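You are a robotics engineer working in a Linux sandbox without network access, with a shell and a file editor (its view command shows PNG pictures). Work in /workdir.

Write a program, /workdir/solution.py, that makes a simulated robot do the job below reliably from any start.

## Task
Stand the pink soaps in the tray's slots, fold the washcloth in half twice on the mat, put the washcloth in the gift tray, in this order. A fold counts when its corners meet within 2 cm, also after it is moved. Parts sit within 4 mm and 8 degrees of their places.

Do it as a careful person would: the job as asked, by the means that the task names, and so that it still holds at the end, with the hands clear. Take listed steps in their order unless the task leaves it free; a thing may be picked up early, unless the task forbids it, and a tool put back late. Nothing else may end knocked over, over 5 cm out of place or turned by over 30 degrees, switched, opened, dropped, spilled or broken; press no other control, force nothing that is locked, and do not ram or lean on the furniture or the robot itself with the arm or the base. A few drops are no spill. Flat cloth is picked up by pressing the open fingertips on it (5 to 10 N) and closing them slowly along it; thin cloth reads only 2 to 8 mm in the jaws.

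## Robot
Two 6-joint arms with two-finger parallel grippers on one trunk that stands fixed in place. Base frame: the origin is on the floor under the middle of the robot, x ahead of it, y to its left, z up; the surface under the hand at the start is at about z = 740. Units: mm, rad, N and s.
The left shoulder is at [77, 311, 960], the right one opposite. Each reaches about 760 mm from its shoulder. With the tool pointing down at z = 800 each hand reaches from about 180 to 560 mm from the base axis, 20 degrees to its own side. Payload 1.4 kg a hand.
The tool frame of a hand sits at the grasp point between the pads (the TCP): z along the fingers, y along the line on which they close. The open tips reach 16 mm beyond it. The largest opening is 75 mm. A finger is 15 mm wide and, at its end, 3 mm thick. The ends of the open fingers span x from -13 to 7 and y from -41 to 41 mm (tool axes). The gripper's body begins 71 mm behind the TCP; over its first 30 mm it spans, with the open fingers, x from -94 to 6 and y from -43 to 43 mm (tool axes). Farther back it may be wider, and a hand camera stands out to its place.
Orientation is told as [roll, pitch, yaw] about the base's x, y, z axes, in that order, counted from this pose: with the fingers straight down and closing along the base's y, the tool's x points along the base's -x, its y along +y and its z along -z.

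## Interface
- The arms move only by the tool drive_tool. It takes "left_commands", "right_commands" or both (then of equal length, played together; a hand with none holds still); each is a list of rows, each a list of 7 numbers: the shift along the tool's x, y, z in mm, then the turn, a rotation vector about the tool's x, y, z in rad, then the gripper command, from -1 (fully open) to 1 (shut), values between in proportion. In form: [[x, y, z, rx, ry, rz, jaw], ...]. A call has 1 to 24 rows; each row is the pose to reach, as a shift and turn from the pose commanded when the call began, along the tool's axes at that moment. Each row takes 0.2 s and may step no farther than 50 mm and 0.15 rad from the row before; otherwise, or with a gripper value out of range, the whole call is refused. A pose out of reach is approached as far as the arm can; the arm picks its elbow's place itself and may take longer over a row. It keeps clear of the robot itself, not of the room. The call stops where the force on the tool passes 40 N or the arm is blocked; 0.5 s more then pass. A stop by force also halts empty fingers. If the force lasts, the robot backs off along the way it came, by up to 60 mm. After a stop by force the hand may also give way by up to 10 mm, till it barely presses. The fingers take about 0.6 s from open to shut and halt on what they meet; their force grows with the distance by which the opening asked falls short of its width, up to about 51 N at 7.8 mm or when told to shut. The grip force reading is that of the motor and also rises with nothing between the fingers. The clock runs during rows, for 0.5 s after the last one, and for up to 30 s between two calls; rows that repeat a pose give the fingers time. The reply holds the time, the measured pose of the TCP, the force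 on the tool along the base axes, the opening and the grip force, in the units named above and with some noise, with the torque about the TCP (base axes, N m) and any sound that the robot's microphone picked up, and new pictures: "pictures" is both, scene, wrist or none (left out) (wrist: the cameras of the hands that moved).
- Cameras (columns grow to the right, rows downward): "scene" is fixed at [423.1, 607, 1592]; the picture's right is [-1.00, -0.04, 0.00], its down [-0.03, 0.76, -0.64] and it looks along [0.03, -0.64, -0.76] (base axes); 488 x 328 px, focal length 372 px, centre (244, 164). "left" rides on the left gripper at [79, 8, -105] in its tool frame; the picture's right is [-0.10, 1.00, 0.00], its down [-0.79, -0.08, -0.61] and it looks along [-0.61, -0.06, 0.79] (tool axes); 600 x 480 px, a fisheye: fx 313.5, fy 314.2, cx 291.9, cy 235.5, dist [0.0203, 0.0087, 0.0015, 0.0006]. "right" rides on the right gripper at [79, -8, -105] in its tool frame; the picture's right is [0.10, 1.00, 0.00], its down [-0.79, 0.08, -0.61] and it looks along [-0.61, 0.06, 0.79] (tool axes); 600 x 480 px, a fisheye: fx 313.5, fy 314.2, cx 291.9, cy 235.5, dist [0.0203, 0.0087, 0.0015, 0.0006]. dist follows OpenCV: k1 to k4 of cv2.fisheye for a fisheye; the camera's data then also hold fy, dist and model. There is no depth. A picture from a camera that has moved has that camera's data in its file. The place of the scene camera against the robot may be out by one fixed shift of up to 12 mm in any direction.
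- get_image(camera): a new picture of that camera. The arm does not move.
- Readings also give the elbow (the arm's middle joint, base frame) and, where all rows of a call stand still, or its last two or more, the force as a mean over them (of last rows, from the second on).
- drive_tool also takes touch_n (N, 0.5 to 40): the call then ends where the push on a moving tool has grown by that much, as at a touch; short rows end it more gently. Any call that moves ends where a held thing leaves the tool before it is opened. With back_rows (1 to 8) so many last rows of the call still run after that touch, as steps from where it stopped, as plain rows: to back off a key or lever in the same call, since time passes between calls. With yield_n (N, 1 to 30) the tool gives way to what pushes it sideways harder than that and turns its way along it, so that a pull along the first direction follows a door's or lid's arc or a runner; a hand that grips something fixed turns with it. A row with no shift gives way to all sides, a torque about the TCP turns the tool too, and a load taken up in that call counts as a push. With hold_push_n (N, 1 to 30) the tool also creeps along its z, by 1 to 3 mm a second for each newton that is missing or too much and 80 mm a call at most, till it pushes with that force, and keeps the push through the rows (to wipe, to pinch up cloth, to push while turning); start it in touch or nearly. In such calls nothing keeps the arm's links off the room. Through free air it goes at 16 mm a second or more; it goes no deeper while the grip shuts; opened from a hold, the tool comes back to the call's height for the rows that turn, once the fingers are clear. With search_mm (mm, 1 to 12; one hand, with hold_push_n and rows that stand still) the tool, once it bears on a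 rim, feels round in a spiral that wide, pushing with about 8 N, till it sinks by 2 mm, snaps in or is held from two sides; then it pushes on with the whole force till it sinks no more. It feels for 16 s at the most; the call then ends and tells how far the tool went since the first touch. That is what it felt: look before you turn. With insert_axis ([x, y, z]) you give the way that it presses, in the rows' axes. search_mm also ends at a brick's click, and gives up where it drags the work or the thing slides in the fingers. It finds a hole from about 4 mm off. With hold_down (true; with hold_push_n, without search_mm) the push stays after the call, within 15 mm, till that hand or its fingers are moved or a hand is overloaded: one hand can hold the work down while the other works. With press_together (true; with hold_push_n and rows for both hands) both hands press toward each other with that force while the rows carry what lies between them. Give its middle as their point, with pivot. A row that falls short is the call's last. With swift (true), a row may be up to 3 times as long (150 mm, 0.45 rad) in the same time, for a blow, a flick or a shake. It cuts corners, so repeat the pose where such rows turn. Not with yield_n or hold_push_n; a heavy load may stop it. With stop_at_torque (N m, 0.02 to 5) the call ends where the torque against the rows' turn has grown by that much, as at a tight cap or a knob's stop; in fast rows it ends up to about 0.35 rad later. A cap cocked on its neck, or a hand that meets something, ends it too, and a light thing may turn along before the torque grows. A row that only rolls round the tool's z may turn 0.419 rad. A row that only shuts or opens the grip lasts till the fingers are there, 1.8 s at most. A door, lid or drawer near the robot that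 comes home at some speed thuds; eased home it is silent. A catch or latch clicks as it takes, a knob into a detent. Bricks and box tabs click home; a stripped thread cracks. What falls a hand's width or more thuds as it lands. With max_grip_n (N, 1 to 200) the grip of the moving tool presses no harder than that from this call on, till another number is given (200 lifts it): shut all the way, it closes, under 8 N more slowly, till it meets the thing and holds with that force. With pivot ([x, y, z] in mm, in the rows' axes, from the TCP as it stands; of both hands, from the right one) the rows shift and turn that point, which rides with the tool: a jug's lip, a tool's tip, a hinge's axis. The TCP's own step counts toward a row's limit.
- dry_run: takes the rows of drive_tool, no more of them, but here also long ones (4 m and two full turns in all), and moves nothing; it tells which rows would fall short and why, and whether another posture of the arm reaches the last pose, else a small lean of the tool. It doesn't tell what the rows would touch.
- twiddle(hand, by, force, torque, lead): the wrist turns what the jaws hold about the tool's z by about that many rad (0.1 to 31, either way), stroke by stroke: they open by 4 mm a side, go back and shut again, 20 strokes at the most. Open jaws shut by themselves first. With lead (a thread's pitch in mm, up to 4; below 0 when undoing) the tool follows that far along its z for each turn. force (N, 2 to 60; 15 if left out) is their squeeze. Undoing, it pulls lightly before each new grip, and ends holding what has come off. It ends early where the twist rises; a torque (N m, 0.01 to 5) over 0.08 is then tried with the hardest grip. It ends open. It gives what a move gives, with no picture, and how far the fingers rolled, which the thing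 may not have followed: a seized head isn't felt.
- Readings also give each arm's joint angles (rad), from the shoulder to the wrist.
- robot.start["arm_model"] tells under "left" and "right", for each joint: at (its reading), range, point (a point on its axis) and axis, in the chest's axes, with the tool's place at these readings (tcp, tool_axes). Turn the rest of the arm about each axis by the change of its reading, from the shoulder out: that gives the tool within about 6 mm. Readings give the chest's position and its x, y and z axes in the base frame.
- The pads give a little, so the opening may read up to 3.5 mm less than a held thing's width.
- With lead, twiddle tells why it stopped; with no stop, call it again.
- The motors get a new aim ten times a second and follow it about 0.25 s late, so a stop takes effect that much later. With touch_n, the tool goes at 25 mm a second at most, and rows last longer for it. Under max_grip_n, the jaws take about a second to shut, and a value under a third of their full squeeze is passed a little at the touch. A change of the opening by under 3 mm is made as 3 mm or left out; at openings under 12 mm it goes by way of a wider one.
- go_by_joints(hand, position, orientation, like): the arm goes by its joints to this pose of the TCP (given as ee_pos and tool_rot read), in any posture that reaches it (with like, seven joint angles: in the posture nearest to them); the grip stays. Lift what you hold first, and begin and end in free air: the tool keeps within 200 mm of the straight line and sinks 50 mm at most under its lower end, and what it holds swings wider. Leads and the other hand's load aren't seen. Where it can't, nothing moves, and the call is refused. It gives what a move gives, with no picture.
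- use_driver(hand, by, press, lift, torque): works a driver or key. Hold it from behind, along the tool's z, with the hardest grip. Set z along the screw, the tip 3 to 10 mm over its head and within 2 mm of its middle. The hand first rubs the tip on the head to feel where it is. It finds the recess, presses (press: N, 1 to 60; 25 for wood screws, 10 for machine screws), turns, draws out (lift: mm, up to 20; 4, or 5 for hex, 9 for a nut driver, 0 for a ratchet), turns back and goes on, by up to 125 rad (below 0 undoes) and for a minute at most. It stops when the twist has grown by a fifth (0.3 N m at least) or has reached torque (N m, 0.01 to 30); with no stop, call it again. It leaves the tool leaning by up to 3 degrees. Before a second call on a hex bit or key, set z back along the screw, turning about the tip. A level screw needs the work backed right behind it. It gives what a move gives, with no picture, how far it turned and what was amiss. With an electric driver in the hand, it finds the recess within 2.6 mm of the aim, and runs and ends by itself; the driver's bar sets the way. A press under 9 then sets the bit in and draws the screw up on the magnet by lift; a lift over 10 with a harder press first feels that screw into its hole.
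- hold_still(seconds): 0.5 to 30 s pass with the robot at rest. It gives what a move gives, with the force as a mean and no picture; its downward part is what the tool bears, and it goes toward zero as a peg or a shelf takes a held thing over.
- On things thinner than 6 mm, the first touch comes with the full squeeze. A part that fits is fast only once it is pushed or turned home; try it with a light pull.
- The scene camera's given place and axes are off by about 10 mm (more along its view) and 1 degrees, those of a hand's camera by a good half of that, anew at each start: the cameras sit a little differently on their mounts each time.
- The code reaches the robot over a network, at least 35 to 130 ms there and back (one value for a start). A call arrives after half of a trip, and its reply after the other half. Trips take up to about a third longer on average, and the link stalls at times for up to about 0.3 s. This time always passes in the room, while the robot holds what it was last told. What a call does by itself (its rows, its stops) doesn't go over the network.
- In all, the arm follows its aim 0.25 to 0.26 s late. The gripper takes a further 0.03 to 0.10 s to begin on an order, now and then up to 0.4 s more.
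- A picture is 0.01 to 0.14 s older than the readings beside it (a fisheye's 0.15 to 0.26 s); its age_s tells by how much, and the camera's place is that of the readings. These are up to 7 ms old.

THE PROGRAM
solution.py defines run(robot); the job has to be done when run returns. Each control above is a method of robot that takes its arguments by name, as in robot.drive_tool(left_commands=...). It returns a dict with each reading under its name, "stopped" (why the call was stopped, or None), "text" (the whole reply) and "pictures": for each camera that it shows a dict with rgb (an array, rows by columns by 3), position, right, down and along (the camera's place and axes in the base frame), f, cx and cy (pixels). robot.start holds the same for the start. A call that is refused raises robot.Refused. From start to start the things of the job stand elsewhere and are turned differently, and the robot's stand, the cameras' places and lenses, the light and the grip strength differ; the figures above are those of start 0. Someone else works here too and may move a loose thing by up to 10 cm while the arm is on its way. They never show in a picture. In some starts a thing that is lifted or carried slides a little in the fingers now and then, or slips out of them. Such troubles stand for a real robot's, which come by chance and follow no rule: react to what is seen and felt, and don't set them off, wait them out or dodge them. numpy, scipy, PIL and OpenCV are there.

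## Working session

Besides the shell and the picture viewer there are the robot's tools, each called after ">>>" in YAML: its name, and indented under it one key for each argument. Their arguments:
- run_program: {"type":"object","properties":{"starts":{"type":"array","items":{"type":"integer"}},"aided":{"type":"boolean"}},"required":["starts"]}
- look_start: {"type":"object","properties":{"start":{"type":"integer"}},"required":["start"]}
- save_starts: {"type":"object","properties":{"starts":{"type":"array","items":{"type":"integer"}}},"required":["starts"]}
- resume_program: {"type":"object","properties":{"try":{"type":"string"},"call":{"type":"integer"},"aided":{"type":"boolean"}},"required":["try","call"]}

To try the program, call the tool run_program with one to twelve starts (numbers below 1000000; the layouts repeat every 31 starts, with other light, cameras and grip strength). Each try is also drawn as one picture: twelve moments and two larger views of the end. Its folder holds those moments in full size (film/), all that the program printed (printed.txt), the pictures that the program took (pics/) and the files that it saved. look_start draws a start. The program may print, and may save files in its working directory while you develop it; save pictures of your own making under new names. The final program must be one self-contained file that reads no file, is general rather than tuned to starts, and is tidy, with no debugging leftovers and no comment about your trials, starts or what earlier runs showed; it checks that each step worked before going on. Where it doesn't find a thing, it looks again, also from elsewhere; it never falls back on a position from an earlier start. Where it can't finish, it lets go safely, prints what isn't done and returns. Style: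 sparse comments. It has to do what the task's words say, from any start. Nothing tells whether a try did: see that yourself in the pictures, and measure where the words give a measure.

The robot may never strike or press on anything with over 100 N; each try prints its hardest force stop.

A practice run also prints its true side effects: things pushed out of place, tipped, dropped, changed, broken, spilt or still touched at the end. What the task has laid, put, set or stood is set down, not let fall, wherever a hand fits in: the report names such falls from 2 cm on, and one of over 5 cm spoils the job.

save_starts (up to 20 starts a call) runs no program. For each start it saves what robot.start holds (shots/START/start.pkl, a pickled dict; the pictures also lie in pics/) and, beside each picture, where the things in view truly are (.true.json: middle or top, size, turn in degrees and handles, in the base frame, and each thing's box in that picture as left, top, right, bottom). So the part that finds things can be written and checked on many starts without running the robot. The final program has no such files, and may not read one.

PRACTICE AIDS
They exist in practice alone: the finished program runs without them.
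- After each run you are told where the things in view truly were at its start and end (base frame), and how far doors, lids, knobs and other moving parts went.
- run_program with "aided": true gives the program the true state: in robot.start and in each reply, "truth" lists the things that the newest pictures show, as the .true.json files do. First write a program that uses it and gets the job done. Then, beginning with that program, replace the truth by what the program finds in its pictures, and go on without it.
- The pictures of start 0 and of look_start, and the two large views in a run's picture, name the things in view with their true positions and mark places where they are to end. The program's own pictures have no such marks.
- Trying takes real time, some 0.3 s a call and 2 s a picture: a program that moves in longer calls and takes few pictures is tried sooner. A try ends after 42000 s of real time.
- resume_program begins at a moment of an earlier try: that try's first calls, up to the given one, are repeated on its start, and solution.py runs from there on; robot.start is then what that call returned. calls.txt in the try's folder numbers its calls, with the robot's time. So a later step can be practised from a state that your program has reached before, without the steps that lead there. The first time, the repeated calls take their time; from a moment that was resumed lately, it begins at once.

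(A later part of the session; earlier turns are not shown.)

```bash
cd /workdir && sed -n 330,420p src/g_cloth.py && cat src/f_cloth_plan.py
```

```text
        if outline and not all(outline.agrees_with(rig.view(arm)) for arm in arms):
            raise Surprise("the washcloth is no longer where it was")
        for attempt in range(3):
            rig.settle(poses(10 + LAYER * grip.layers), min(grip.tolerance, 3))
            rig.follow({arm: [pose] for arm, pose in poses(2).items()}, 12)
            rig.stay(arms, 2, pushes={arm: -grip.force * UP for arm in arms}, max_grip_n=200)
            slides = {arm: grip.slide(arm, routes[arm][0]) for arm in arms}
            note('pressed', *[np.r_[slides[arm][:2], arm.tip[2] - MAT_Z, arm.force[2]].round(1) for arm in arms])  #dev
            if attempt == 2 or max(map(norm, slides.values())) < grip.tolerance:
                break
            rig.follow({arm: [pose] for arm, pose in poses(8 + LAYER * grip.layers).items()}, 12, pushes={arm: np.zeros(3) for arm in arms})
            offsets = {arm: offsets[arm] - (0.9, 0.6)[attempt] * slides[arm] for arm in arms}
        return offsets

    def shut(self, grip, routes, offsets):
        """Shut the pressed fingers. In a sweep the hands lean into it and go ahead of the jaws, so that the inner fingers stay put."""
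        rig, arms = self.rig, list(routes)
        width = grip.opening
        for _ in range(4):
            widths = np.r_[width, np.arange(width, 12, -7.0), 0, 0]
            paths = {arm: [arm.joints(shifted(fingers_at(grip.opened(routes[arm][0], w)), offsets[arm]), arm.way[0]) for w in np.r_[width, widths[2:], 0]] for arm in arms}
            pushes = {arm: [-grip.force * at_height(grip.bracing * direction(grip.outward(routes[arm][0])), 1)] * len(widths) for arm in arms}
            if rig.play(paths, {arm: widths for arm in arms}, pushes):
                break
            note('  widths', *[arm.width for arm in arms])  #dev
            width = min(arm.width for arm in arms)
        note('shut', *[(arm.width, grip.slide(arm, routes[arm][0])[:2]) for arm in arms], cloth_truth(rig))  #dev
        jammed = [arm for arm in arms if arm.width > 8 + 4 * grip.layers]
        if jammed:
            rig.follow({arm: [shifted(arm.target, 6 * UP)] * 3 for arm in jammed}, 3, pushes={arm: np.zeros(3) for arm in jammed})
            note('JAMMED', *[arm.width for arm in arms])  #dev
        if min(arm.width for arm in arms) < 1.8:
            self.let_go(grip, {arm: rows[:1] for arm, rows in routes.items()})
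            raise Surprise("the fingers missed the washcloth")

    def stroke(self, frame, place, shift, z):
        """Draw the top layer along with the fingertips, by a shift through a place in a frame."""
        rig, shift = self.rig, shift + np.where(shift < 0, *SPRING) * unit(shift)
        closings = heading(shift) + np.arange(4) * np.pi / 4
        stops = np.array([placed(frame, [[*(place + share * shift), 0, closing] for share in (-0.5, 0.5)], z - 4) for closing in closings])
        tasks = [Task(arm, STROKE, own[:1], own[1:]) for arm in rig.arms for own in stops]
        costs = [task.cost() + norm(task.start[:2] - arm_base(task.arm.side)[:2]) / 500 for task in tasks]
        plan = best_plan(rig, tasks, costs, lambda task: [task], self.soaps.solids())
        if plan is None:
            raise Surprise("the folded washcloth is out of reach")
        arm, routes = plan[1].arm, plan[2]
        self.press(STROKE, routes, None)
        along = unit(routes[arm][1, :3] - routes[arm][0, :3])
        goal = arm.tip + norm(shift) * along
        for gain in (1.0, 0.8, 0.6, 0.6):
            if (goal - arm.tip) @ along > 1.5:
                rig.follow({arm: [shifted(arm.target, gain * at_height(goal - arm.tip, 0))]}, 6)
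        note('stroked', place.round(), shift.round(), 'short', in_frame(frame, goal[:2]) - in_frame(frame, arm.tip[:2]), 'z', arm.tip[2] - MAT_Z, arm.force, cloth_truth(rig))  #dev
        rig.follow({arm: [shifted(arm.pose, 70 * UP)]}, 15, pushes={arm: np.zeros(3)})

    def lead(self, routes, step=20.0):
        """Follow the routes to their ends, whether or not the cloth keeps up."""
        rig = self.rig
        rig.stay(list(routes), 1, pushes={arm: np.zeros(3) for arm in routes})
        ahead = {arm: in_between(rows, 3)[1:] for arm, rows in routes.items()}
        for _ in range(4):
            if rig.follow({arm: zip(*fingers_at(rows)) for arm, rows in ahead.items()}, step):
                break
            reached = np.argmin(sum(norm(rows[:, :3] - arm.tip) for arm, rows in ahead.items()))
            ahead = {arm: rows[min(reached + 1, len(rows) - 1):] for arm, rows in ahead.items()}
        note('led', *[(arm.width, arm.tip - routes[arm][-1, :3]) for arm in routes], cloth_truth(rig))  #dev

    def let_go(self, grip, routes):
        """Open the fingers at the ends of their routes; an inner finger that stands on the cloth doesn't drag it."""
        rig, arms = self.rig, list(routes)
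        if grip is STACK_GRIP:
            widths, heights = np.array([(14, 0), (21, 0), (28, 0), (35, 0), (35, 0), (42, 9), (50, 18), (58, 27), (58, 50), (58, 70)]).T
            paths = {arm: [arm.joints(fingers_at(raised(grip.opened(rows[-1], width), height)), arm.way[0]) for width, height in zip(widths, heights)]
                     for arm, rows in routes.items()}
            rig.play(paths, {arm: np.r_[0, widths[:-1]] for arm in arms}, {arm: np.zeros(3) for arm in arms})
        else:
            rig.stay(arms, 3, {arm: [grip.release] * 3 for arm in arms}, {arm: np.zeros(3) for arm in arms})
            rig.follow({arm: [shifted(arm.target, 70 * UP)] for arm in arms})

    def handle(self, grip, routes, outline):
        self.shut(grip, routes, self.press(grip, routes, outline))
        self.lead(routes)
        self.let_go(grip, routes)


# ---------------------------------------------------------------- planning the hands' ways with the cloth

LEANS = np.radians([-20, -10, 0, 10, 20, 30, 40, 46, 52])
# Cloth is set down this far short of its place, so that being dragged there draws it smooth.
RUN_UP = 60.0
DRAG_HALF = np.array([170.0, 90.0])
FIRST_FOLD_OFFSET = 6.5
# The second fold lands a little short, as its top layer can be drawn out but hardly pushed back.
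SECOND_FOLD_LANDING = 103.0
# The inner layer creeps out in the second fold; set back by this much at the end that is carried, it does so at both ends alike.
END_LEDGE = 13.0
# The ledges along the open side, at the end that is carried and at the one that stays, where it shows the bottom corner.
SIDE_LEDGES = np.array([-1.0, 2.5])
# A stroked layer springs back by about this much along x and y: if drawn outward, and if pushed inward.
SPRING = np.array([[3.5, 8.5], [9.0, 8.5]])
# The topmost corner curls up, so it lies farther in than it looks.
CURL = np.array([0.0, 2.5])
# On the way into the tray the upper layers draw back from the corners by about this much.
RETREAT = 4.0
IF_NEED_BE_NARROWLY = (4, 1, -2)


class Grip:
    """A way of taking cloth. The fingers are set down `opening` apart within a `tolerance`, press with `force` and shut on `layers`.

    With a tilt, the outer finger stands lower, on the mat, and sweeps the cloth's end up to the inner one.
    The hand may take so many `turns` about the vertical, and `stiffness` is the cost of twisting what it holds.
    The stops head from the inner finger to the outer one.
    """

    def __init__(self, opening, force, tilt, layers, tolerance, release=45, bracing=0.0, turns=2, stiffness=8.0):
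        self.opening, self.force, self.tilt, self.layers, self.tolerance = opening, force, tilt, layers, tolerance
        self.release, self.bracing = release, bracing
        self.turn, self.lean = np.array(list(itertools.product(np.arange(turns) * 2 * np.pi / turns, LEANS))).T
        twist, askew = np.abs(wrap(self.turn - self.turn[:, None])), np.abs(wrap(self.turn, np.pi))[:, None]
        self.change = stiffness * (3 * twist ** 2 + (self.lean - self.lean[:, None]) ** 2) + 2 * askew ** 2
        self.change[(twist > 1.7) | (askew > 0.6)] = np.inf

    def postures(self, stops):
        """For each way of holding the hand, the stops as rows of x, y, z, yaw, lean and roll."""
        x, y, z, closing = np.moveaxis(stops, -1, 0)[..., None, :]
        turn, lean = self.turn[:, None], self.lean[:, None]
        return np.stack(np.broadcast_arrays(x, y, z, closing + turn - np.pi / 2, lean, -self.tilt * np.cos(turn)), -1)

    def opened(self, row, width):
        """The row from which the fingers, at that width, shut onto the given one."""
        if not self.tilt:
            return row
        return row + np.r_[direction(self.outward(row)) * (max(width, 8) / 2 - 4), np.sin(self.tilt) * max(width, 8) / 2, 0, 0, 0]

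    @staticmethod
    def outward(row):
        return row[3] - np.sign(row[5]) * np.pi / 2

    def slide(self, arm, row):
        """How far the fingers are, sideways, from where they would shut onto a row."""
        return at_height(arm.tip - to_world(fingers_at(self.opened(row, arm.width)), FINGERTIP), 0)

    def snag(self, mat, stops):
        """From 0 to 1, how likely the outer finger is to run into the mat's edge."""
        def inset(reach):
            points = stops[..., :3] + reach * np.concatenate([direction(stops[..., 3]), 0 * stops[..., :1]], -1)
            return MAT_HALF - np.abs(to_local(mat, points)[..., :2]).max(-1)

        return np.clip(np.minimum(18 - inset(self.opening - 4), 22 + inset(4)) / 15, 0, 1) ** 2


CORNER_GRIP = Grip(50, 7, 0.1, 1, 6, bracing=0.3, turns=12, stiffness=0.12)
EDGE_GRIP = Grip(45, 7, 0.0, 1, 1.0)
END_GRIP = Grip(62, 6, 0.14, 2, 8, release=40, bracing=0.58)
STACK_GRIP = Grip(58, 7, 0.22, 4, 8, release=58, bracing=0.68)
STROKE = Grip(30, 3, 0.0, 2, 20)
TOP_GRIP = Grip(54, 10, 0.0, 3, 8, turns=12, stiffness=0.12)
WALL_GRIP = Grip(30, 0, 0.0, 0, 2, stiffness=1000.0)


def fingers_at(rows):
    """The tool's poses with the lowest edge of the shut fingertips at these rows."""
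    R = rot_z(rows[..., 3]) @ rot_x(rows[..., 5]) @ rot_y(-rows[..., 4]) @ TOOL_DOWN
    return rows[..., :3] - turned(R, FINGERTIP) + 7.5 * np.abs(R[..., 2:, 0]) * UP, R


def raised(row, by):
    return row + np.r_[by * UP, 0, 0, 0]


def in_between(rows, count=4):
    marks = np.linspace(0, len(rows) - 1, count * (len(rows) - 1) + 1)
    return np.array([np.interp(marks, np.arange(len(rows)), column) for column in rows.T]).T


class Task:
    """What one hand is to do: take the cloth and lift it through some stops, then lead it through others."""

    def __init__(self, arm, grip, take, lead):
        self.arm, self.grip, self.start = arm, grip, take[..., 0, :]
        self.take, self.lead = grip.postures(take), grip.postures(lead)
        self.take_costs, self.lead_costs = self.strain(self.take), self.strain(self.lead)

    def strain(self, rows):
        margin = self.arm.margin(fingers_at(rows)).min(-1)
        return np.where(margin > 0.06, 0.5 * self.grip.lean ** 2 + 4 * np.maximum(0.35 - margin, 0), np.inf)

    def cost(self):
        return ((self.take_costs[..., :, None] + self.grip.change).min(-2) + self.lead_costs).min(-1)

    def routes(self, rig, things, count, clearance):
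        """The easiest routes that are in reach and clear of things: cost, rows and joint angles."""
        arm, grip, found = self.arm, self.grip, []
        costs = self.take_costs[:, None] + grip.change + self.lead_costs
        for _ in range(12 * count):
            take, lead = np.unravel_index(costs.argmin(), costs.shape)
            if len(found) == count or costs[take, lead] > 6:
                break
            rows = np.vstack([self.take[take], self.lead[lead]])
            bearing = np.unwrap(heading(rows[:, :2] - arm_base(arm.side)[:2]))
            rows[:, 3] = bearing + wrap(rows[:, 3] - bearing)
            start = grip.opened(rows[0], grip.opening)
            q = arm.joints(fingers_at(np.vstack([raised(start, 70), start, in_between(rows), raised(rows[-1], 70)])))
            fine = joint_margin(q) > 0.03
            if fine.all():
                centres, radii = arm.body(q, grip.opening)
                fine = rig.room((centres + np.where(radii > 0, 0, 18)[:, None] * UP, radii), things) > clearance
                fine &= rig.room((centres, radii), things, floor=0) > clearance
            if fine.all():
                found.append((costs[take, lead], rows, q))
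                costs[np.ix_(grip.turn == grip.turn[take], grip.turn == grip.turn[lead])] += 0.3
            if not fine[:2].all():
                costs[take] = np.inf
            if not fine[-4:].all():
                costs[:, lead] = np.inf
            costs[take, lead] = np.inf
        return found


def joint_cost(tasks):
    """The cost of two hands' tasks, with what it costs where one hand is in the other arm's way."""
    cost = sum(task.cost() for task in tasks)
    for mine, other in (tasks, tasks[::-1]):
        base = arm_base(other.arm.side)[:2]
        for rows in ("take", "lead"):
            hand, reach = (getattr(task, rows)[..., 0, :, :2] - base for task in (mine, other))
            along = np.clip((hand * reach).sum(-1) / (reach * reach).sum(-1), 0, 1)
            cost = cost + np.maximum(190 - norm(hand - along[..., None] * reach).min(-1), 0) / 40
    return cost


def plan_tasks(rig, tasks, things, clearance):
    """The easiest routes for one hand or for two at once: their cost and each arm's rows; None if there are none."""
    choices = [task.routes(rig, things, 1 if len(tasks) == 1 else 8, clearance) for task in tasks]
    for choice in sorted(itertools.product(*choices), key=lambda routes: sum(route[0] for route in routes)):
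        joints = {task.arm: route[2] for task, route in zip(tasks, choice)}
        if rig.gap({**rig.rests, **joints}).min() > 30:
            return sum(route[0] for route in choice), {task.arm: route[1] for task, route in zip(tasks, choice)}
    return None


def cheapest(count, options, costs):
    order = np.argsort(costs)[:count]
    return options[order], costs[order]


def best_plan(rig, options, costs, tasks_for, things, clearances=(4,)):
    """Of the cheapest options, the first that the hands can carry out: its cost, itself and their rows; None if none."""
    for clearance, index in itertools.product(clearances, np.argsort(costs)[:25]):
        plan = plan_tasks(rig, tasks_for(options[index]), things, clearance) if np.isfinite(costs[index]) else None
        if plan:
            note('  plan', getattr(options[index], 'name', options[index]), 'cost', costs[index], plan[0], clearance, [(a.name, np.degrees(r[[0, -1], 3:5]).round().tolist()) for a, r in plan[1].items()])  #dev
            return costs[index], options[index], plan[1]
    return None


def corner_stops(corner, lift):
    place, inward, _ = corner
    return placed([*place[:2], inward, 1], [[30, 0, 0, np.pi], [30, 0, lift, np.pi]], place[2])


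def spreading(arm, corner, flat, hand):
    """A corner's way while the cloth is hung up by two and laid out along the frame's x axis.

    The cloth turns over unless the frame is of the given hand.
    """
    way = [(-RUN_UP - 140, 116, 275), (-RUN_UP - 115, 116, 225), (-RUN_UP - 35, 116, 150), (20, 118, 75), (115, 122, 28), (115, 122, 12)]
    lead = placed(flat, [(x, arm.side * y, z, arm.side * np.pi / 4) for x, y, z in way])
    lead[..., 3] += np.pi * (np.asarray(flat)[..., 3:] != hand)
    return Task(arm, CORNER_GRIP, corner_stops(corner, 110), lead)


def dragging(arm, grip, corner, frame, lift):
    """The way of a part of the cloth by which one hand draws the rest along the frame's x axis."""
    way = [(DRAG_HALF[0] - 20 - lift, lift), (DRAG_HALF[0] - 10 - 0.5 * lift, 0.5 * lift), (DRAG_HALF[0], 14)]
    return Task(arm, grip, corner_stops(corner, min(lift, 110)), placed(frame, [(x, 0, z, 0) for x, z in way]))


def first_fold(arm, flat, half):
    """Lifted by the ends of its middle line, the cloth hangs doubled; it is laid along the frame's x axis."""
    x, y = -FIRST_FOLD_OFFSET, arm.side * (CLOTH_HALF - 18)
    take = placed(flat, [(x, y, 0, 0), (x, y, 150, 0)])
    way = [(-125, 150), (-110, 122), (-55, 85), (5, 46), (54, 12)]
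    return Task(arm, EDGE_GRIP, take, placed(half, [(along, y, z, 0) for along, z in way]))


def second_fold(arm, half, farther=0.0):
    """The end on the frame's y axis is carried over in an arc onto the other."""
    arc = [(-9, 4 + 86 * np.cos(t), 86 * np.sin(t)) for t in np.radians([25, 55, 90, 125, 150])]
    stops = placed(half, [(x, y, z, np.pi / 2) for x, y, z in [(-8, CLOTH_HALF - 44, 0), *arc, (-10, -SECOND_FOLD_LANDING - farther, 26)]])
    return Task(arm, END_GRIP, stops[..., :2, :], stops[..., 2:, :])


def trailing(first, last, behind=70.0):
    """Stops from one to another along which what trails the fingers follows them smoothly, and the cost of its bends."""
    first, last = (stop[..., None, :] for stop in np.broadcast_arrays(first, last))
    (a, u), (b, v) = ((stop[..., :2] - behind * direction(stop[..., 3]), direction(stop[..., 3])) for stop in (first, last))
    t, span = np.linspace(0, 1, 8)[:, None], norm(b - a)[..., None]
    points = a + (3 - 2 * t) * t ** 2 * (b - a) + span * t * (1 - t) * ((1 - t) * u - t * v)
    tangents = unit(6 * t * (1 - t) * (b - a) + span * ((1 - t) * (1 - 3 * t) * u - t * (2 - 3 * t) * v))
    stops = np.concatenate([points + behind * tangents, first[..., 2:3] + t * (last - first)[..., 2:3], heading(tangents)[..., None]], -1)
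    return stops, 3.5 * (wrap(np.diff(heading(tangents))) ** 2).sum(-1)


def stowing_stops(quarter, bed, tray):
    take = placed(quarter, [(0, y, height, np.pi / 2) for y, height in ((29, 0), (29, 22), (31, 64))])
    way = (-45, 61), (0, 44), (34, 26), (43, 16), (43, 9)
    return take, placed(bed, [(0, y, height, np.pi / 2) for y, height in way], tray[0][2] + TRAY_FLOOR)


def stowing_cost(arm, quarter, bed, tray):
    take, lead = stowing_stops(quarter, bed, tray)
    over_soaps = direction(lead[..., 0, 3]) @ tray[1][:2, 0] < -0.5
    return Task(arm, STACK_GRIP, take, lead).cost() + trailing(take[..., -1, :], lead[..., 0, :])[1] + over_soaps


def into_tray(arm, quarter, bed, tray):
    """The stack is drawn by its closed end over the rim or the soaps into the tray. Its layers would part if it hung."""
    take, lead = stowing_stops(quarter, bed, tray)
    way = trailing(take[-1], lead[0])[0][1:-1]
    x, y, _ = to_local(tray, way[:, :3]).T
    way[:, 2] += np.interp(box_distance(x - SLOT_X, y, [SLOT_HALF[0], BED_HALF[1]]), [55, 90], [28, 0])
    return Task(arm, STACK_GRIP, take, np.vstack([way, lead]))
```

```bash
cd /workdir && cat src/e_cloth_sight.py && cat dev/hooks.py && cat dev/build.py && cat dev/sum.py
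```

```text
# ---------------------------------------------------------------- seeing the cloth
# A frame of the cloth is [x, y, heading, hand]; hand is 1, or -1 where its y axis is mirrored.
# A stop of the fingers is [x, y, z, the heading along which they close].

CLOTH_HALF = 137.75
FLAT, HALF, QUARTER = CLOTH_HALF * np.array([[1, 1], [0.5, 1], [0.5, 0.5]])
LAYER = 6.0
HEM = 1.0


def placed(frames, stops, z=MAT_Z):
    """Stops that are given in the cloth's frame, in the base frame; for one frame or many."""
    x, y, turn, hand = np.moveaxis(np.asarray(frames, float), -1, 0)[..., None]
    a, b, height, closing = np.asarray(stops, float).T
    c, s = np.cos(turn), np.sin(turn)
    return np.stack(np.broadcast_arrays(x + c * a - s * hand * b, y + s * a + c * hand * b, z + height, turn + hand * closing), -1)


def spots(frame, xy, z):
    """Points that are given in the cloth's frame, in the base frame."""
    xy = np.asarray(xy, float)
    return placed(frame, np.pad(xy.reshape(-1, 2), ((0, 0), (0, 2))), z)[:, :3].reshape(*xy.shape[:-1], 3)


def moved(frames, along=0.0, across=0.0, turn=0.0, hand=1):
    """Frames shifted along their own axes, turned and mirrored."""
    stop = placed(frames, [[along, across, 0, turn]])[..., 0, :]
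    return np.stack([stop[..., 0], stop[..., 1], stop[..., 3], np.asarray(frames)[..., 3] * hand], -1)


def in_frame(frame, points):
    out = direction(frame[2])
    return (points - frame[:2]) @ np.array([out, frame[3] * out[::-1] * [-1, 1]]).T


def likeness(frames, others):
    """For each frame, how many of the others are about the same."""
    return sum(np.exp(-(norm(frames[:, :2] - other[:2]) / 45) ** 2 - (wrap(frames[:, 2] - other[2]) / 0.3) ** 2) for other in others)


def rim(half, step=8.0, inset=10.0):
    """Stops round a rectangle, heading out of it; and for each the side that it is on."""
    stops = []
    for side in range(4):
        out, reach, span = direction(side * np.pi / 2), half[side % 2], half[1 - side % 2] - inset
        stops += [[*(reach * out + t * out[::-1] * [-1, 1]), 0, side * np.pi / 2] for t in np.linspace(-span, span, int(2 * span / step) + 1)]
    return np.array(stops), np.round(np.array(stops)[:, 3] / (np.pi / 2)).astype(int)


def edges_across(view, points):
    """For strips of points that run out of the cloth: the index at which its top layer ends, and at which all of it does."""
    seen = ndimage.minimum_filter1d(view.look_up(view.open, points).min(-1) > 0.9, 13)
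    cloth = view.look_up(view.yellow(), points).mean(-1) > 0.5
    slope = ndimage.gaussian_filter1d(view.look_up(np.log(view.grey + 2), points).mean(-1), 2.0, order=1)
    sharp = np.abs(slope - ndimage.median_filter(slope, (1, 41))) * seen
    peaks = (sharp > max(0.007, 7 * np.median(sharp))) & (sharp == ndimage.maximum_filter1d(sharp, 9))
    found = np.full((len(points), 2), np.nan)
    for ends, rims, inside, visible in zip(found, peaks, cloth, seen):
        outer = np.argmax(~inside & visible) - 4
        if outer > 20 and visible[outer - 20:outer].all():
            ends[:] = min([*np.nonzero(rims)[0], outer]), outer
    return found


def line_start(along, across):
    """Where the straight line begins that most of these points lie on."""
    known = np.isfinite(across)
    if known.mean() < 0.5:
        raise Surprise("a corner of the washcloth can't be made out")
    slopes = np.linspace(-0.25, 0.25, 51)[:, None]
    starts = across[known] - slopes * along[known]
    middles = np.median(starts, axis=1, keepdims=True)
    return middles[np.argmin(np.minimum(np.abs(starts - middles), 1.5).mean(1) + 2 * np.abs(slopes[:, 0])), 0]


def corner_layers(view, frame, corner, z):
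    """From a view straight down on a corner of the cloth: where in the frame its top layer ends, and where all layers do."""
    out, across = np.sign(corner), np.arange(-48, 30, 0.25)
    top, outer = np.array(corner, float), np.array(corner, float)
    for first in (30, 9):
        along = first + np.arange(0, 40, 4.0)
        for k in (0, 1):
            inward = along[:, None, None] + np.arange(-4, 4.1, 0.5)
            strips = np.broadcast_arrays(corner[k] + out[k] * across[:, None], top[1 - k] - out[1 - k] * inward)[::1 - 2 * k]
            ends = across[0] + 0.25 * edges_across(view, spots(frame, np.stack(strips, -1), z))
            top[k], outer[k] = (corner[k] + out[k] * (line_start(along, end) - HEM) for end in ends.T)
    return top, outer


def edge_end(view, frame, corner, z, k):
    """Follow the outline along the edge that faces the frame's axis k toward a corner: where does it first turn off?"""
    out, steps = np.sign(corner), np.arange(-45, 35, 0.25)
    strips = np.broadcast_arrays(steps, steps[:, None])[::1 - 2 * k]
    points = spots(frame, corner + out * np.stack(strips, -1), z)
    labels = ndimage.label(cv2.morphologyEx(np.uint8(view.look_up(view.yellow(), points) > 0.5), cv2.MORPH_OPEN, disc(3)))[0]
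    cloth = (labels == labels[0, 0]) & (labels > 0)
    if not cloth.any() or cloth[-1].any() or cloth[:, -1].any():
        raise Surprise("a corner of the washcloth can't be made out")
    reach = np.where(cloth, steps, -99).max(1)
    score = ndimage.uniform_filter1d(reach, 5) + 0.7 * steps
    last = score[:np.argmax(np.maximum.accumulate(score) - score > 0.8) + 1].argmax()
    return corner + out * (np.array([reach[max(last - 8, 0)], steps[last] + 1])[::1 - 2 * k] - HEM)


class Outline:
    """The cloth as seen from above in some views, at the height of its edges."""

    def __init__(self, views, near, z):
        self.grid, self.z = Grid(near, np.array([320, 320]), 1.25), z
        points = self.grid.points(z)
        seen = np.array([view.look_up(view.open, points) for view in views]) > 0.99
        share = np.where(seen, [view.look_up(view.yellow(), points) for view in views], 1).min(0) * seen.any(0)
        labels, count = ndimage.label(cv2.morphologyEx((share > 0.5).astype(np.uint8), cv2.MORPH_OPEN, disc(2)))
        if count == 0:
            raise Surprise("the washcloth was not found")
        self.mask = ndimage.binary_fill_holes(labels == np.bincount(labels.ravel())[1:].argmax() + 1)
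        self.depth = ndimage.distance_transform_edt(self.mask) * self.grid.step
        self.area = self.mask.sum() * self.grid.step ** 2
        self.centre = self.grid.xy[self.mask].mean(0)
        contour = max(cv2.findContours(self.mask.astype(np.uint8), cv2.RETR_EXTERNAL, cv2.CHAIN_APPROX_NONE)[0], key=len)[:, 0, ::-1]
        self.whole = ndimage.minimum_filter(seen.any(0), 7, mode="constant")[tuple(contour.T)].mean() > 0.99
        contour = ndimage.gaussian_filter1d(self.grid.place(contour), 1.5, axis=0, mode="wrap")
        length = np.r_[0, np.cumsum(norm(np.diff(contour, axis=0)))]
        self.contour = np.array([np.interp(np.arange(0, length[-1]), length, axis) for axis in contour.T]).T

    def beyond(self, stops, reach=30.0):
        """How far beyond each stop, along its heading, the cloth ends."""
        steps = np.arange(0.25 - reach, reach, 0.5)[:, None]
        return 0.5 * self.grid.read(self.mask, stops[:, None, :2] + steps * direction(stops[:, 3])[:, None]).sum(1) - reach

    def fit(self, frame, stops):
        """The frame in which the stops lie on the outline, and how far that is from each."""
        slopes = np.c_[direction(stops[:, 3]), stops[:, 0] * np.sin(stops[:, 3]) - stops[:, 1] * np.cos(stops[:, 3])]
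        for scale in (20, 10, 5, 3, 2, 2):
            miss = self.beyond(placed(frame, stops))
            weights = 1 / np.sqrt(1 + (miss / scale) ** 2)
            frame = moved(frame, *np.linalg.lstsq(slopes * weights[:, None], miss * weights, rcond=1e-4)[0])
        return frame, self.beyond(placed(frame, stops))

    def extremes(self):
        """The four points of the outline that span the most."""
        hull = cv2.convexHull(self.contour[::3].astype(np.float32))[:, 0]
        spans = hull - hull[:, None]
        areas = spans[:, :, None, 0] * spans[:, None, :, 1] - spans[:, :, None, 1] * spans[:, None, :, 0]
        i, j = np.unravel_index(np.ptp(areas, axis=2).argmax(), areas.shape[:2])
        return hull[[i, j, areas[i, j].argmax(), areas[i, j].argmin()]]

    def flat_frame(self, guess):
        """The frame of a cloth that lies about as guessed; None unless it is smooth all round."""
        frame, miss = self.fit(np.r_[self.centre, guess[2:]], rim(FLAT, 4, 14)[0])
        miss = ndimage.median_filter(miss, 7, mode="wrap")
        note('  flat?', frame, np.percentile(miss, [0, 4, 50, 96, 100]))  #dev
        return frame if miss.min() > -7 and miss.max() < 9 else None

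    def folded_frame(self, guess, half, creases):
        """The frame of a folded cloth that lies about as guessed, laid along its creases; and how far each side is off."""
        stops, side = rim(half, 5, 22)
        frame = np.r_[self.centre, guess[2:]]
        for _ in range(2):
            frame = self.fit(frame, stops[np.isin(side, creases)])[0]
            miss = self.beyond(placed(frame, stops))
            off = np.array([np.median(miss[side == k]) for k in range(4)])
        note('  folded?', frame, off, [np.percentile(miss[side == k], [5, 95]).round().tolist() for k in range(4)])  #dev
        return frame, off

    def corners(self):
        """What may be corners of the cloth: place, heading into the cloth and doubt, the likeliest first."""
        def chord(first, last):
            return np.roll(self.contour, -last, axis=0) - np.roll(self.contour, -first, axis=0)

        def between(a, b):
            return np.abs(wrap(heading(a) - heading(b)))

        ahead, behind = unit(chord(6, 26)), unit(chord(-6, -26))
        inward = unit(ahead + behind)
        obtuse, blunt = between(ahead, behind) - np.pi / 2, np.abs(between(chord(0, 9), chord(0, -9)) - between(ahead, behind))
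        askew = np.minimum(np.abs(between(chord(6, 100), chord(-6, -100)) - np.pi / 2), 0.5)
        doubt = 0.3 * obtuse + 2.5 * np.maximum(obtuse, 0) + blunt + 2.5 * askew
        doubt += 1.5 * np.minimum(norm(self.contour[:, None] - self.extremes()).min(1) / 30, 1)
        doubt[self.grid.read(self.depth, self.contour + 25 * inward) < 8] = np.inf
        best = np.nonzero((doubt == ndimage.minimum_filter1d(doubt, 61, mode="wrap")) & (doubt < 4.5))[0]
        return [(at_height(self.contour[i], MAT_Z), heading(inward[i]), doubt[i]) for i in best[np.argsort(doubt[best])]]

    def agrees_with(self, view):
        """Whether a later view shows the cloth in the same place."""
        points = self.grid.points(self.z)
        there = (self.depth > 8) & view.sees(points)
        return there.sum() < 300 or view.look_up(np.maximum(view.yellow(), 1 - view.lit), points)[there].mean() > 0.93


import pickle, os, time
np.set_printoptions(precision=2,suppress=True,linewidth=220)
_T={'t':0.0,'n':0,'k':0}
def note(*a):
    s=' '.join(f'{x:.2f}' if isinstance(x,(float,np.floating)) else str(x) for x in a)
    if '/runs/' in os.getcwd():
        with open('log.txt','a') as f: f.write(f"[{_T['n']} {_T['t']:.0f}s] {s}\n")
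    else: print(s)
def keep(name,obj):
    if '/runs/' in os.getcwd():
        _T['k']+=1
        with open(f"k{_T['k']:03d}_{name}.pkl",'wb') as f: pickle.dump(obj,f)
def bgr(view): return np.clip(view.rgb[:,:,::-1]*190/view.level,0,255).astype(np.uint8)
def show_fit(fit,k=2,crop=False):
    out=[]
    for v in dict.fromkeys(m[0] for m in fit.marks):
        im=cv2.resize(bgr(v),None,fx=k,fy=k,interpolation=cv2.INTER_CUBIC)
        for m in fit.marks:
            if m[0] is not v: continue
            for a,b,f in zip(*m[1:]):
                if np.abs(a).max()>2000: continue
                cv2.circle(im,tuple(np.int32((a*k+(k-1)/2)*8)),7,(0,255,0) if f else (255,80,0),-1,cv2.LINE_AA,3)
                if f: cv2.circle(im,tuple(np.int32((b*k+(k-1)/2)*8)),5,(0,0,255),-1,cv2.LINE_AA,3)
        if crop:
            P=np.vstack([m[1] for m in fit.marks if m[0] is v]); c=np.int32((P.min(0)+P.max(0))/2*k); r=int(crop*k)
            c=np.clip(c,0,im.shape[1::-1]); im=np.pad(im,((r,r),(r,r),(0,0)))[c[1]:c[1]+2*r,c[0]:c[0]+2*r]
        out.append(im)
    return out
def snap(name,im):
    if '/runs/' in os.getcwd():
        _T['k']+=1; cv2.imwrite(f"d{_T['k']:03d}_{name}.jpg",im,[cv2.IMWRITE_JPEG_QUALITY,88])
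def calibrated(robot):
    rig=Rig(robot); key='/workdir/ck/cal_%s.pkl'%('_'.join('%.1f'%v for v in rig.scene_pose[0]))
    if os.path.exists(key):
        d=pickle.load(open(key,'rb'))
        for a in rig.arms: a.__dict__.update(d[a.name])
        rig.scene_pose,rig.scene_white,mat=d['scene']; rig.mat=mat
        for a in rig.arms:
            if robot.start[a.name+'_gripper_force']>15: a.jaw=0
        if robot.start['time_s']<1: rig.stay(rig.arms,2,{a:75 for a in rig.arms}); rig.park(*rig.arms)
    else:
        Survey(rig).run(); mat=rig.mat
        d={a.name:{k:getattr(a,k) for k in ('errors','white','hidden','tips','mounts')} for a in rig.arms}; d['scene']=(rig.scene_pose,rig.scene_white,mat)
        pickle.dump(d,open(key,'wb'))
    return rig,mat
def truth(name,key=None):
    return [t for t in (_T.get('truth') or []) if t['name']==name and (key is None or key in t)]
def shot(rig,tag,cams=('scene','left','right')):
    ims=[]
    for c in cams[::-1]:
        im=rig.picture(c)['rgb'][:,:,::-1]
        if c=='scene': im=cv2.resize(im[40:,90:400],None,fx=480/288,fy=480/288,interpolation=cv2.INTER_CUBIC)[:480]
        else: im=im[:400,60:540]; im=np.pad(im,((0,80),(0,0),(0,0)))
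        ims.append(np.clip(im*(200/np.percentile(im,90)),0,255).astype(np.uint8))
    im=np.ascontiguousarray(np.hstack(ims[::-1])); cv2.putText(im,tag,(5,20),0,0.7,(0,0,255),2); snap(tag,im)
    t=truth('washcloth')
    note(tag,*[(a.name[0],np.round(a.pose[0]).astype(int).tolist(),round(a.width,1),np.round(a.force).astype(int).tolist()) for a in rig.arms],*([np.int32(t[0]['own_corners']).tolist(),t[0].get('lies_open'),t[0].get('top_z')] if t else []))
def snap_fit(tag,fit,crop=False,k=2):
    if _T.get('fits'):
        ims=show_fit(fit,k,crop); h=max(i.shape[0] for i in ims); im=np.hstack([np.pad(i,((0,h-i.shape[0]),(0,0),(0,0))) for i in ims])
        cv2.putText(im,'%s %d/%d'%(tag,fit.support,fit.in_sight),(5,20),0,0.6,(0,0,255),2); snap(tag,im); _T.setdefault('ims',[]).append(im)
def keep_views(tag,views,*more): keep(tag,([v.source for v in views],*more))
def show_pose(p): return np.r_[p[0],np.degrees(heading(p[1][:,0]))]
def diff(a,b): return np.r_[to_local(b,a[0]),np.degrees(rotvec(b[1].T@a[1]))]
_MATS=[[x,y,0] for x in (388,438,488) for y in (-90,-40,10)]+[[423,-338,0],[387,-303,0]]
def true_corners(rig,fresh=True):
    if not _T.get('truth'): return None
    if fresh: rig.picture('scene')
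    t=truth('washcloth')
    if not t: return None
    off=at_height(rig.mat[0]-min(_MATS,key=lambda p:norm(p-at_height(rig.mat[0],0))),0)
    return np.array(t[0]['own_corners'])+off
def cloth_truth(rig):
    C=true_corners(rig)
    if C is None: return ''
    fr=_T.get('frame')
    if fr is not None:
        D=C[:,:2]-fr[:2]; u=direction(fr[2]); C=np.c_[D@u,fr[3]*(D@(u[::-1]*[-1,1])),C[:,2]]
    return 'C '+' '.join('(%.0f,%.0f,%.0f)'%(c[0],c[1],c[2]-MAT_Z) for c in C)+' span %.0f'%max(norm((a-b)[:2]) for a in C for b in C)
def outline_picture(o,views):
    pts=o.grid.points(o.z); ims=[]
    for v in views:
        im=np.ascontiguousarray(v.look_up(bgr(v),pts))
        cv2.polylines(im,[np.int32((o.contour-o.grid.origin)/o.grid.step)[:,::-1]],True,(255,0,0),1)
        for p,h,d in o.corners():
            a=np.int32((p[:2]-o.grid.origin)/o.grid.step)[::-1]; cv2.circle(im,tuple(map(int,a)),4,(0,0,255),1)
        im=np.ascontiguousarray(im[::-1,::-1])
        for p,h,d in o.corners():
            a=np.array(o.grid.shape)[::-1]-np.int32((p[:2]-o.grid.origin)/o.grid.step)[::-1]; cv2.putText(im,'%.1f'%d,(int(a[0])+5,int(a[1])),0,0.5,(0,0,255),1)
        ims.append(im[66:-66,66:-66])
    return np.hstack(ims)
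def snap_outline(o,views): snap('outline',outline_picture(o,views))
def resumed(robot):
    rig,mat=calibrated(robot); soaps=Soaps(rig); key='/workdir/ck/tray_%s.pkl'%('_'.join('%.1f'%v for v in rig.scene_pose[0]))
    if os.path.exists(key): soaps.tray,soaps.filled,heaps=pickle.load(open(key,'rb'))
    else:
        import json,re
        S=int(re.search(r'start(\d+)',os.getcwd()).group(1))%31
        t=[x for c in ('scene','right','left') for x in json.load(open(f'/workdir/shots/{S}/pics/000_{c}.true.json'))['things'] if x['name']=='gift tray' and 'centre' in x][0]
        turn=[v for k,v in t.items() if 'turn' in k or 'yaw' in k][0]
        soaps.tray=(np.array(t.get('centre',t.get('top')),float),rot_z(np.radians(turn))); soaps.filled=[0,1,2,3]
        soaps.take_stock(); heaps=[h.__dict__|{'grid':h.grid.__dict__} for h in (soaps.cloth,soaps.bystanders)]; pickle.dump((soaps.tray,soaps.filled,heaps),open(key,'wb'))
    for i,h in enumerate(heaps):
        g=Grid.__new__(Grid); g.__dict__.update(h['grid']); heaps[i]=Heap(g,h['mask'],h['top'])
    soaps.cloth,soaps.bystanders=heaps
    soaps.scene=rig.scene_view()
    return rig,Washcloth(rig,soaps)
def collect(w,frame,corner,z,tag):
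    rig=w.rig; place=placed(frame,[[*corner,0,0]],z)[0,:3]; arm=w.nearer_arm(place); views=[]; got=[]
    for u,v in ((0,0),(0.29,0.29),(0,1.0),(0.71,0.71),(1.2,0)):
        d=placed(frame,[[u*np.sign(corner[0]),v*np.sign(corner[1]),1,0]],0)[0,:3]-at_height(frame,0)
        views.append(rig.look_from(arm,place,unit(d))); e=views[-1].pose[0]
        got.append(np.r_[(in_frame(frame,e[:2])-corner)*np.sign(corner)/(e[2]-z),norm(e-place)/100].round(1).tolist())
    keep_views('rim_'+tag,views,frame,corner,z,true_corners(rig)); note('collected',tag,got)
def local_corners(rig,frame): return in_frame(frame,true_corners(rig)[:,:2])
def true_near(rig,frame,corner):
    C=true_corners(rig,False)
    if C is None: return ''
    L=np.c_[in_frame(frame,C[:,:2]),C[:,2]-MAT_Z]; L=L[norm(L[:,:2]-corner)<70]
    return 'true '+' '.join('(%.0f,%.0f,%.0f)'%tuple(c) for c in L[np.argsort(L[:,2])])
def cloth_only(robot):
    rig,mat=calibrated(robot); soaps=Soaps(rig); soaps.take_stock(); loose=soaps.loose
    return rig,Washcloth(rig,soaps)
import sys,glob,re
mode=sys.argv[1] if len(sys.argv)>1 else 'dev'
parts=[open(f).read() for f in sorted(glob.glob('/workdir/src/*.py'))]
src=''.join(parts)
if mode=='final':
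    src='\n'.join(l for l in src.split('\n') if not l.rstrip().endswith('#dev')).rstrip()+'\n'
else:
    src+='\n'+open('/workdir/dev/hooks.py').read()
    if mode!='dev': src+='\n'+open(mode).read()
compile(src,'solution.py','exec'); open('/workdir/solution.py','w').write(src)
import symtable,builtins
top=symtable.symtable(src,'s','exec'); known={s.get_name() for s in top.get_symbols() if s.is_assigned() or s.is_imported() or s.is_namespace()}|set(dir(builtins)); used=set()
def walk(t):
    for s in t.get_symbols():
        if s.is_global() and s.is_referenced():
            used.add(s.get_name())
            if s.get_name() not in known: print('UNDEFINED',s.get_name(),'in',t.get_name(),t.get_lineno())
    for c in t.get_children(): walk(c)
walk(top)
attrs=set(re.findall(r'def (\w+)',src))|set(re.findall(r'\.(\w+)\b(?=[^\n(]*=)',src))|set(re.findall(r'__dict__|source',src))
for m in set(re.findall(r'\b(?:self|rig|arm|grip|outline|w)\.(\w+)',src))-attrs: print('ATTR?',m)
if mode=='final':
    for n in sorted(set(re.findall(r'def (\w+)',src))|{k for k in known if k.isupper()}):
        if len(re.findall(r'\b'+n+r'\b',src))==1 and n not in ('run','__init__'): print('UNUSED',n)
# one line per try
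import glob,re,sys
for pat in sys.argv[1:]:
  for f in sorted(glob.glob('/workdir/runs/%s*/log.txt'%pat)):
    L=open(f).read().split('\n'); ev=[]
    for l in L:
        m=re.match(r'\[(\d+) (\d+)s\] (.*)',l)
        if not m: continue
        t=m.group(3); sp=re.search(r'span (\d+)',t); sp=sp.group(1) if sp else ''
        if t.startswith('SOAPS DONE'): ev.append('soaps@%s/%ss'%m.group(1,2))
        elif t.startswith('SPREAD'): ev.append('S')
        elif t.startswith('DRAG'): ev.append('D')
        elif t.startswith('FOLD 1'): ev.append('F1@'+m.group(1))
        elif t.startswith('FOLD 2'): ev.append('F2')
        elif t.startswith('stroked'): ev.append('~')
        elif t.startswith('QUARTER'): ev.append('Q'+sp)
        elif t.startswith('  spread'): ev.append('(%s)'%t.split()[1])
        elif t.startswith('STOW'): ev.append('stow%s@%s'%(sp,m.group(1)))
        elif t.startswith('IN TRAY'): ev.append('T'+sp)
        elif t.startswith('patted'): ev.append('P'+sp)
        elif t.startswith('UNFOLD'): ev.append('UNFOLD@'+m.group(1))
        elif t.startswith('SURPRISE'): ev.append('<%s>'%' '.join(t.split()[1:])[:38])
        elif t.startswith('  !'): ev.append('!')
        elif t.startswith(('JAMMED','SITS HIGH','DRAW TRAY')): ev.append(t[:9].strip())
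        elif t.startswith('CLOTH DONE'): ev.append('DONE %s z%s'%(sp,sorted(int(z) for z in re.findall(r',(-?\d+)\)',t))))
        elif t.startswith('TROUBLE'): ev.append(t[:60])
    out=[]
    for e in ev:
        if out and out[-1][0]==e: out[-1][1]+=1
        else: out.append([e,1])
    print(f.split('/')[-2].replace('_start','_'),' '.join(e+('x%d'%n if n>1 else '') for e,n in out))
```

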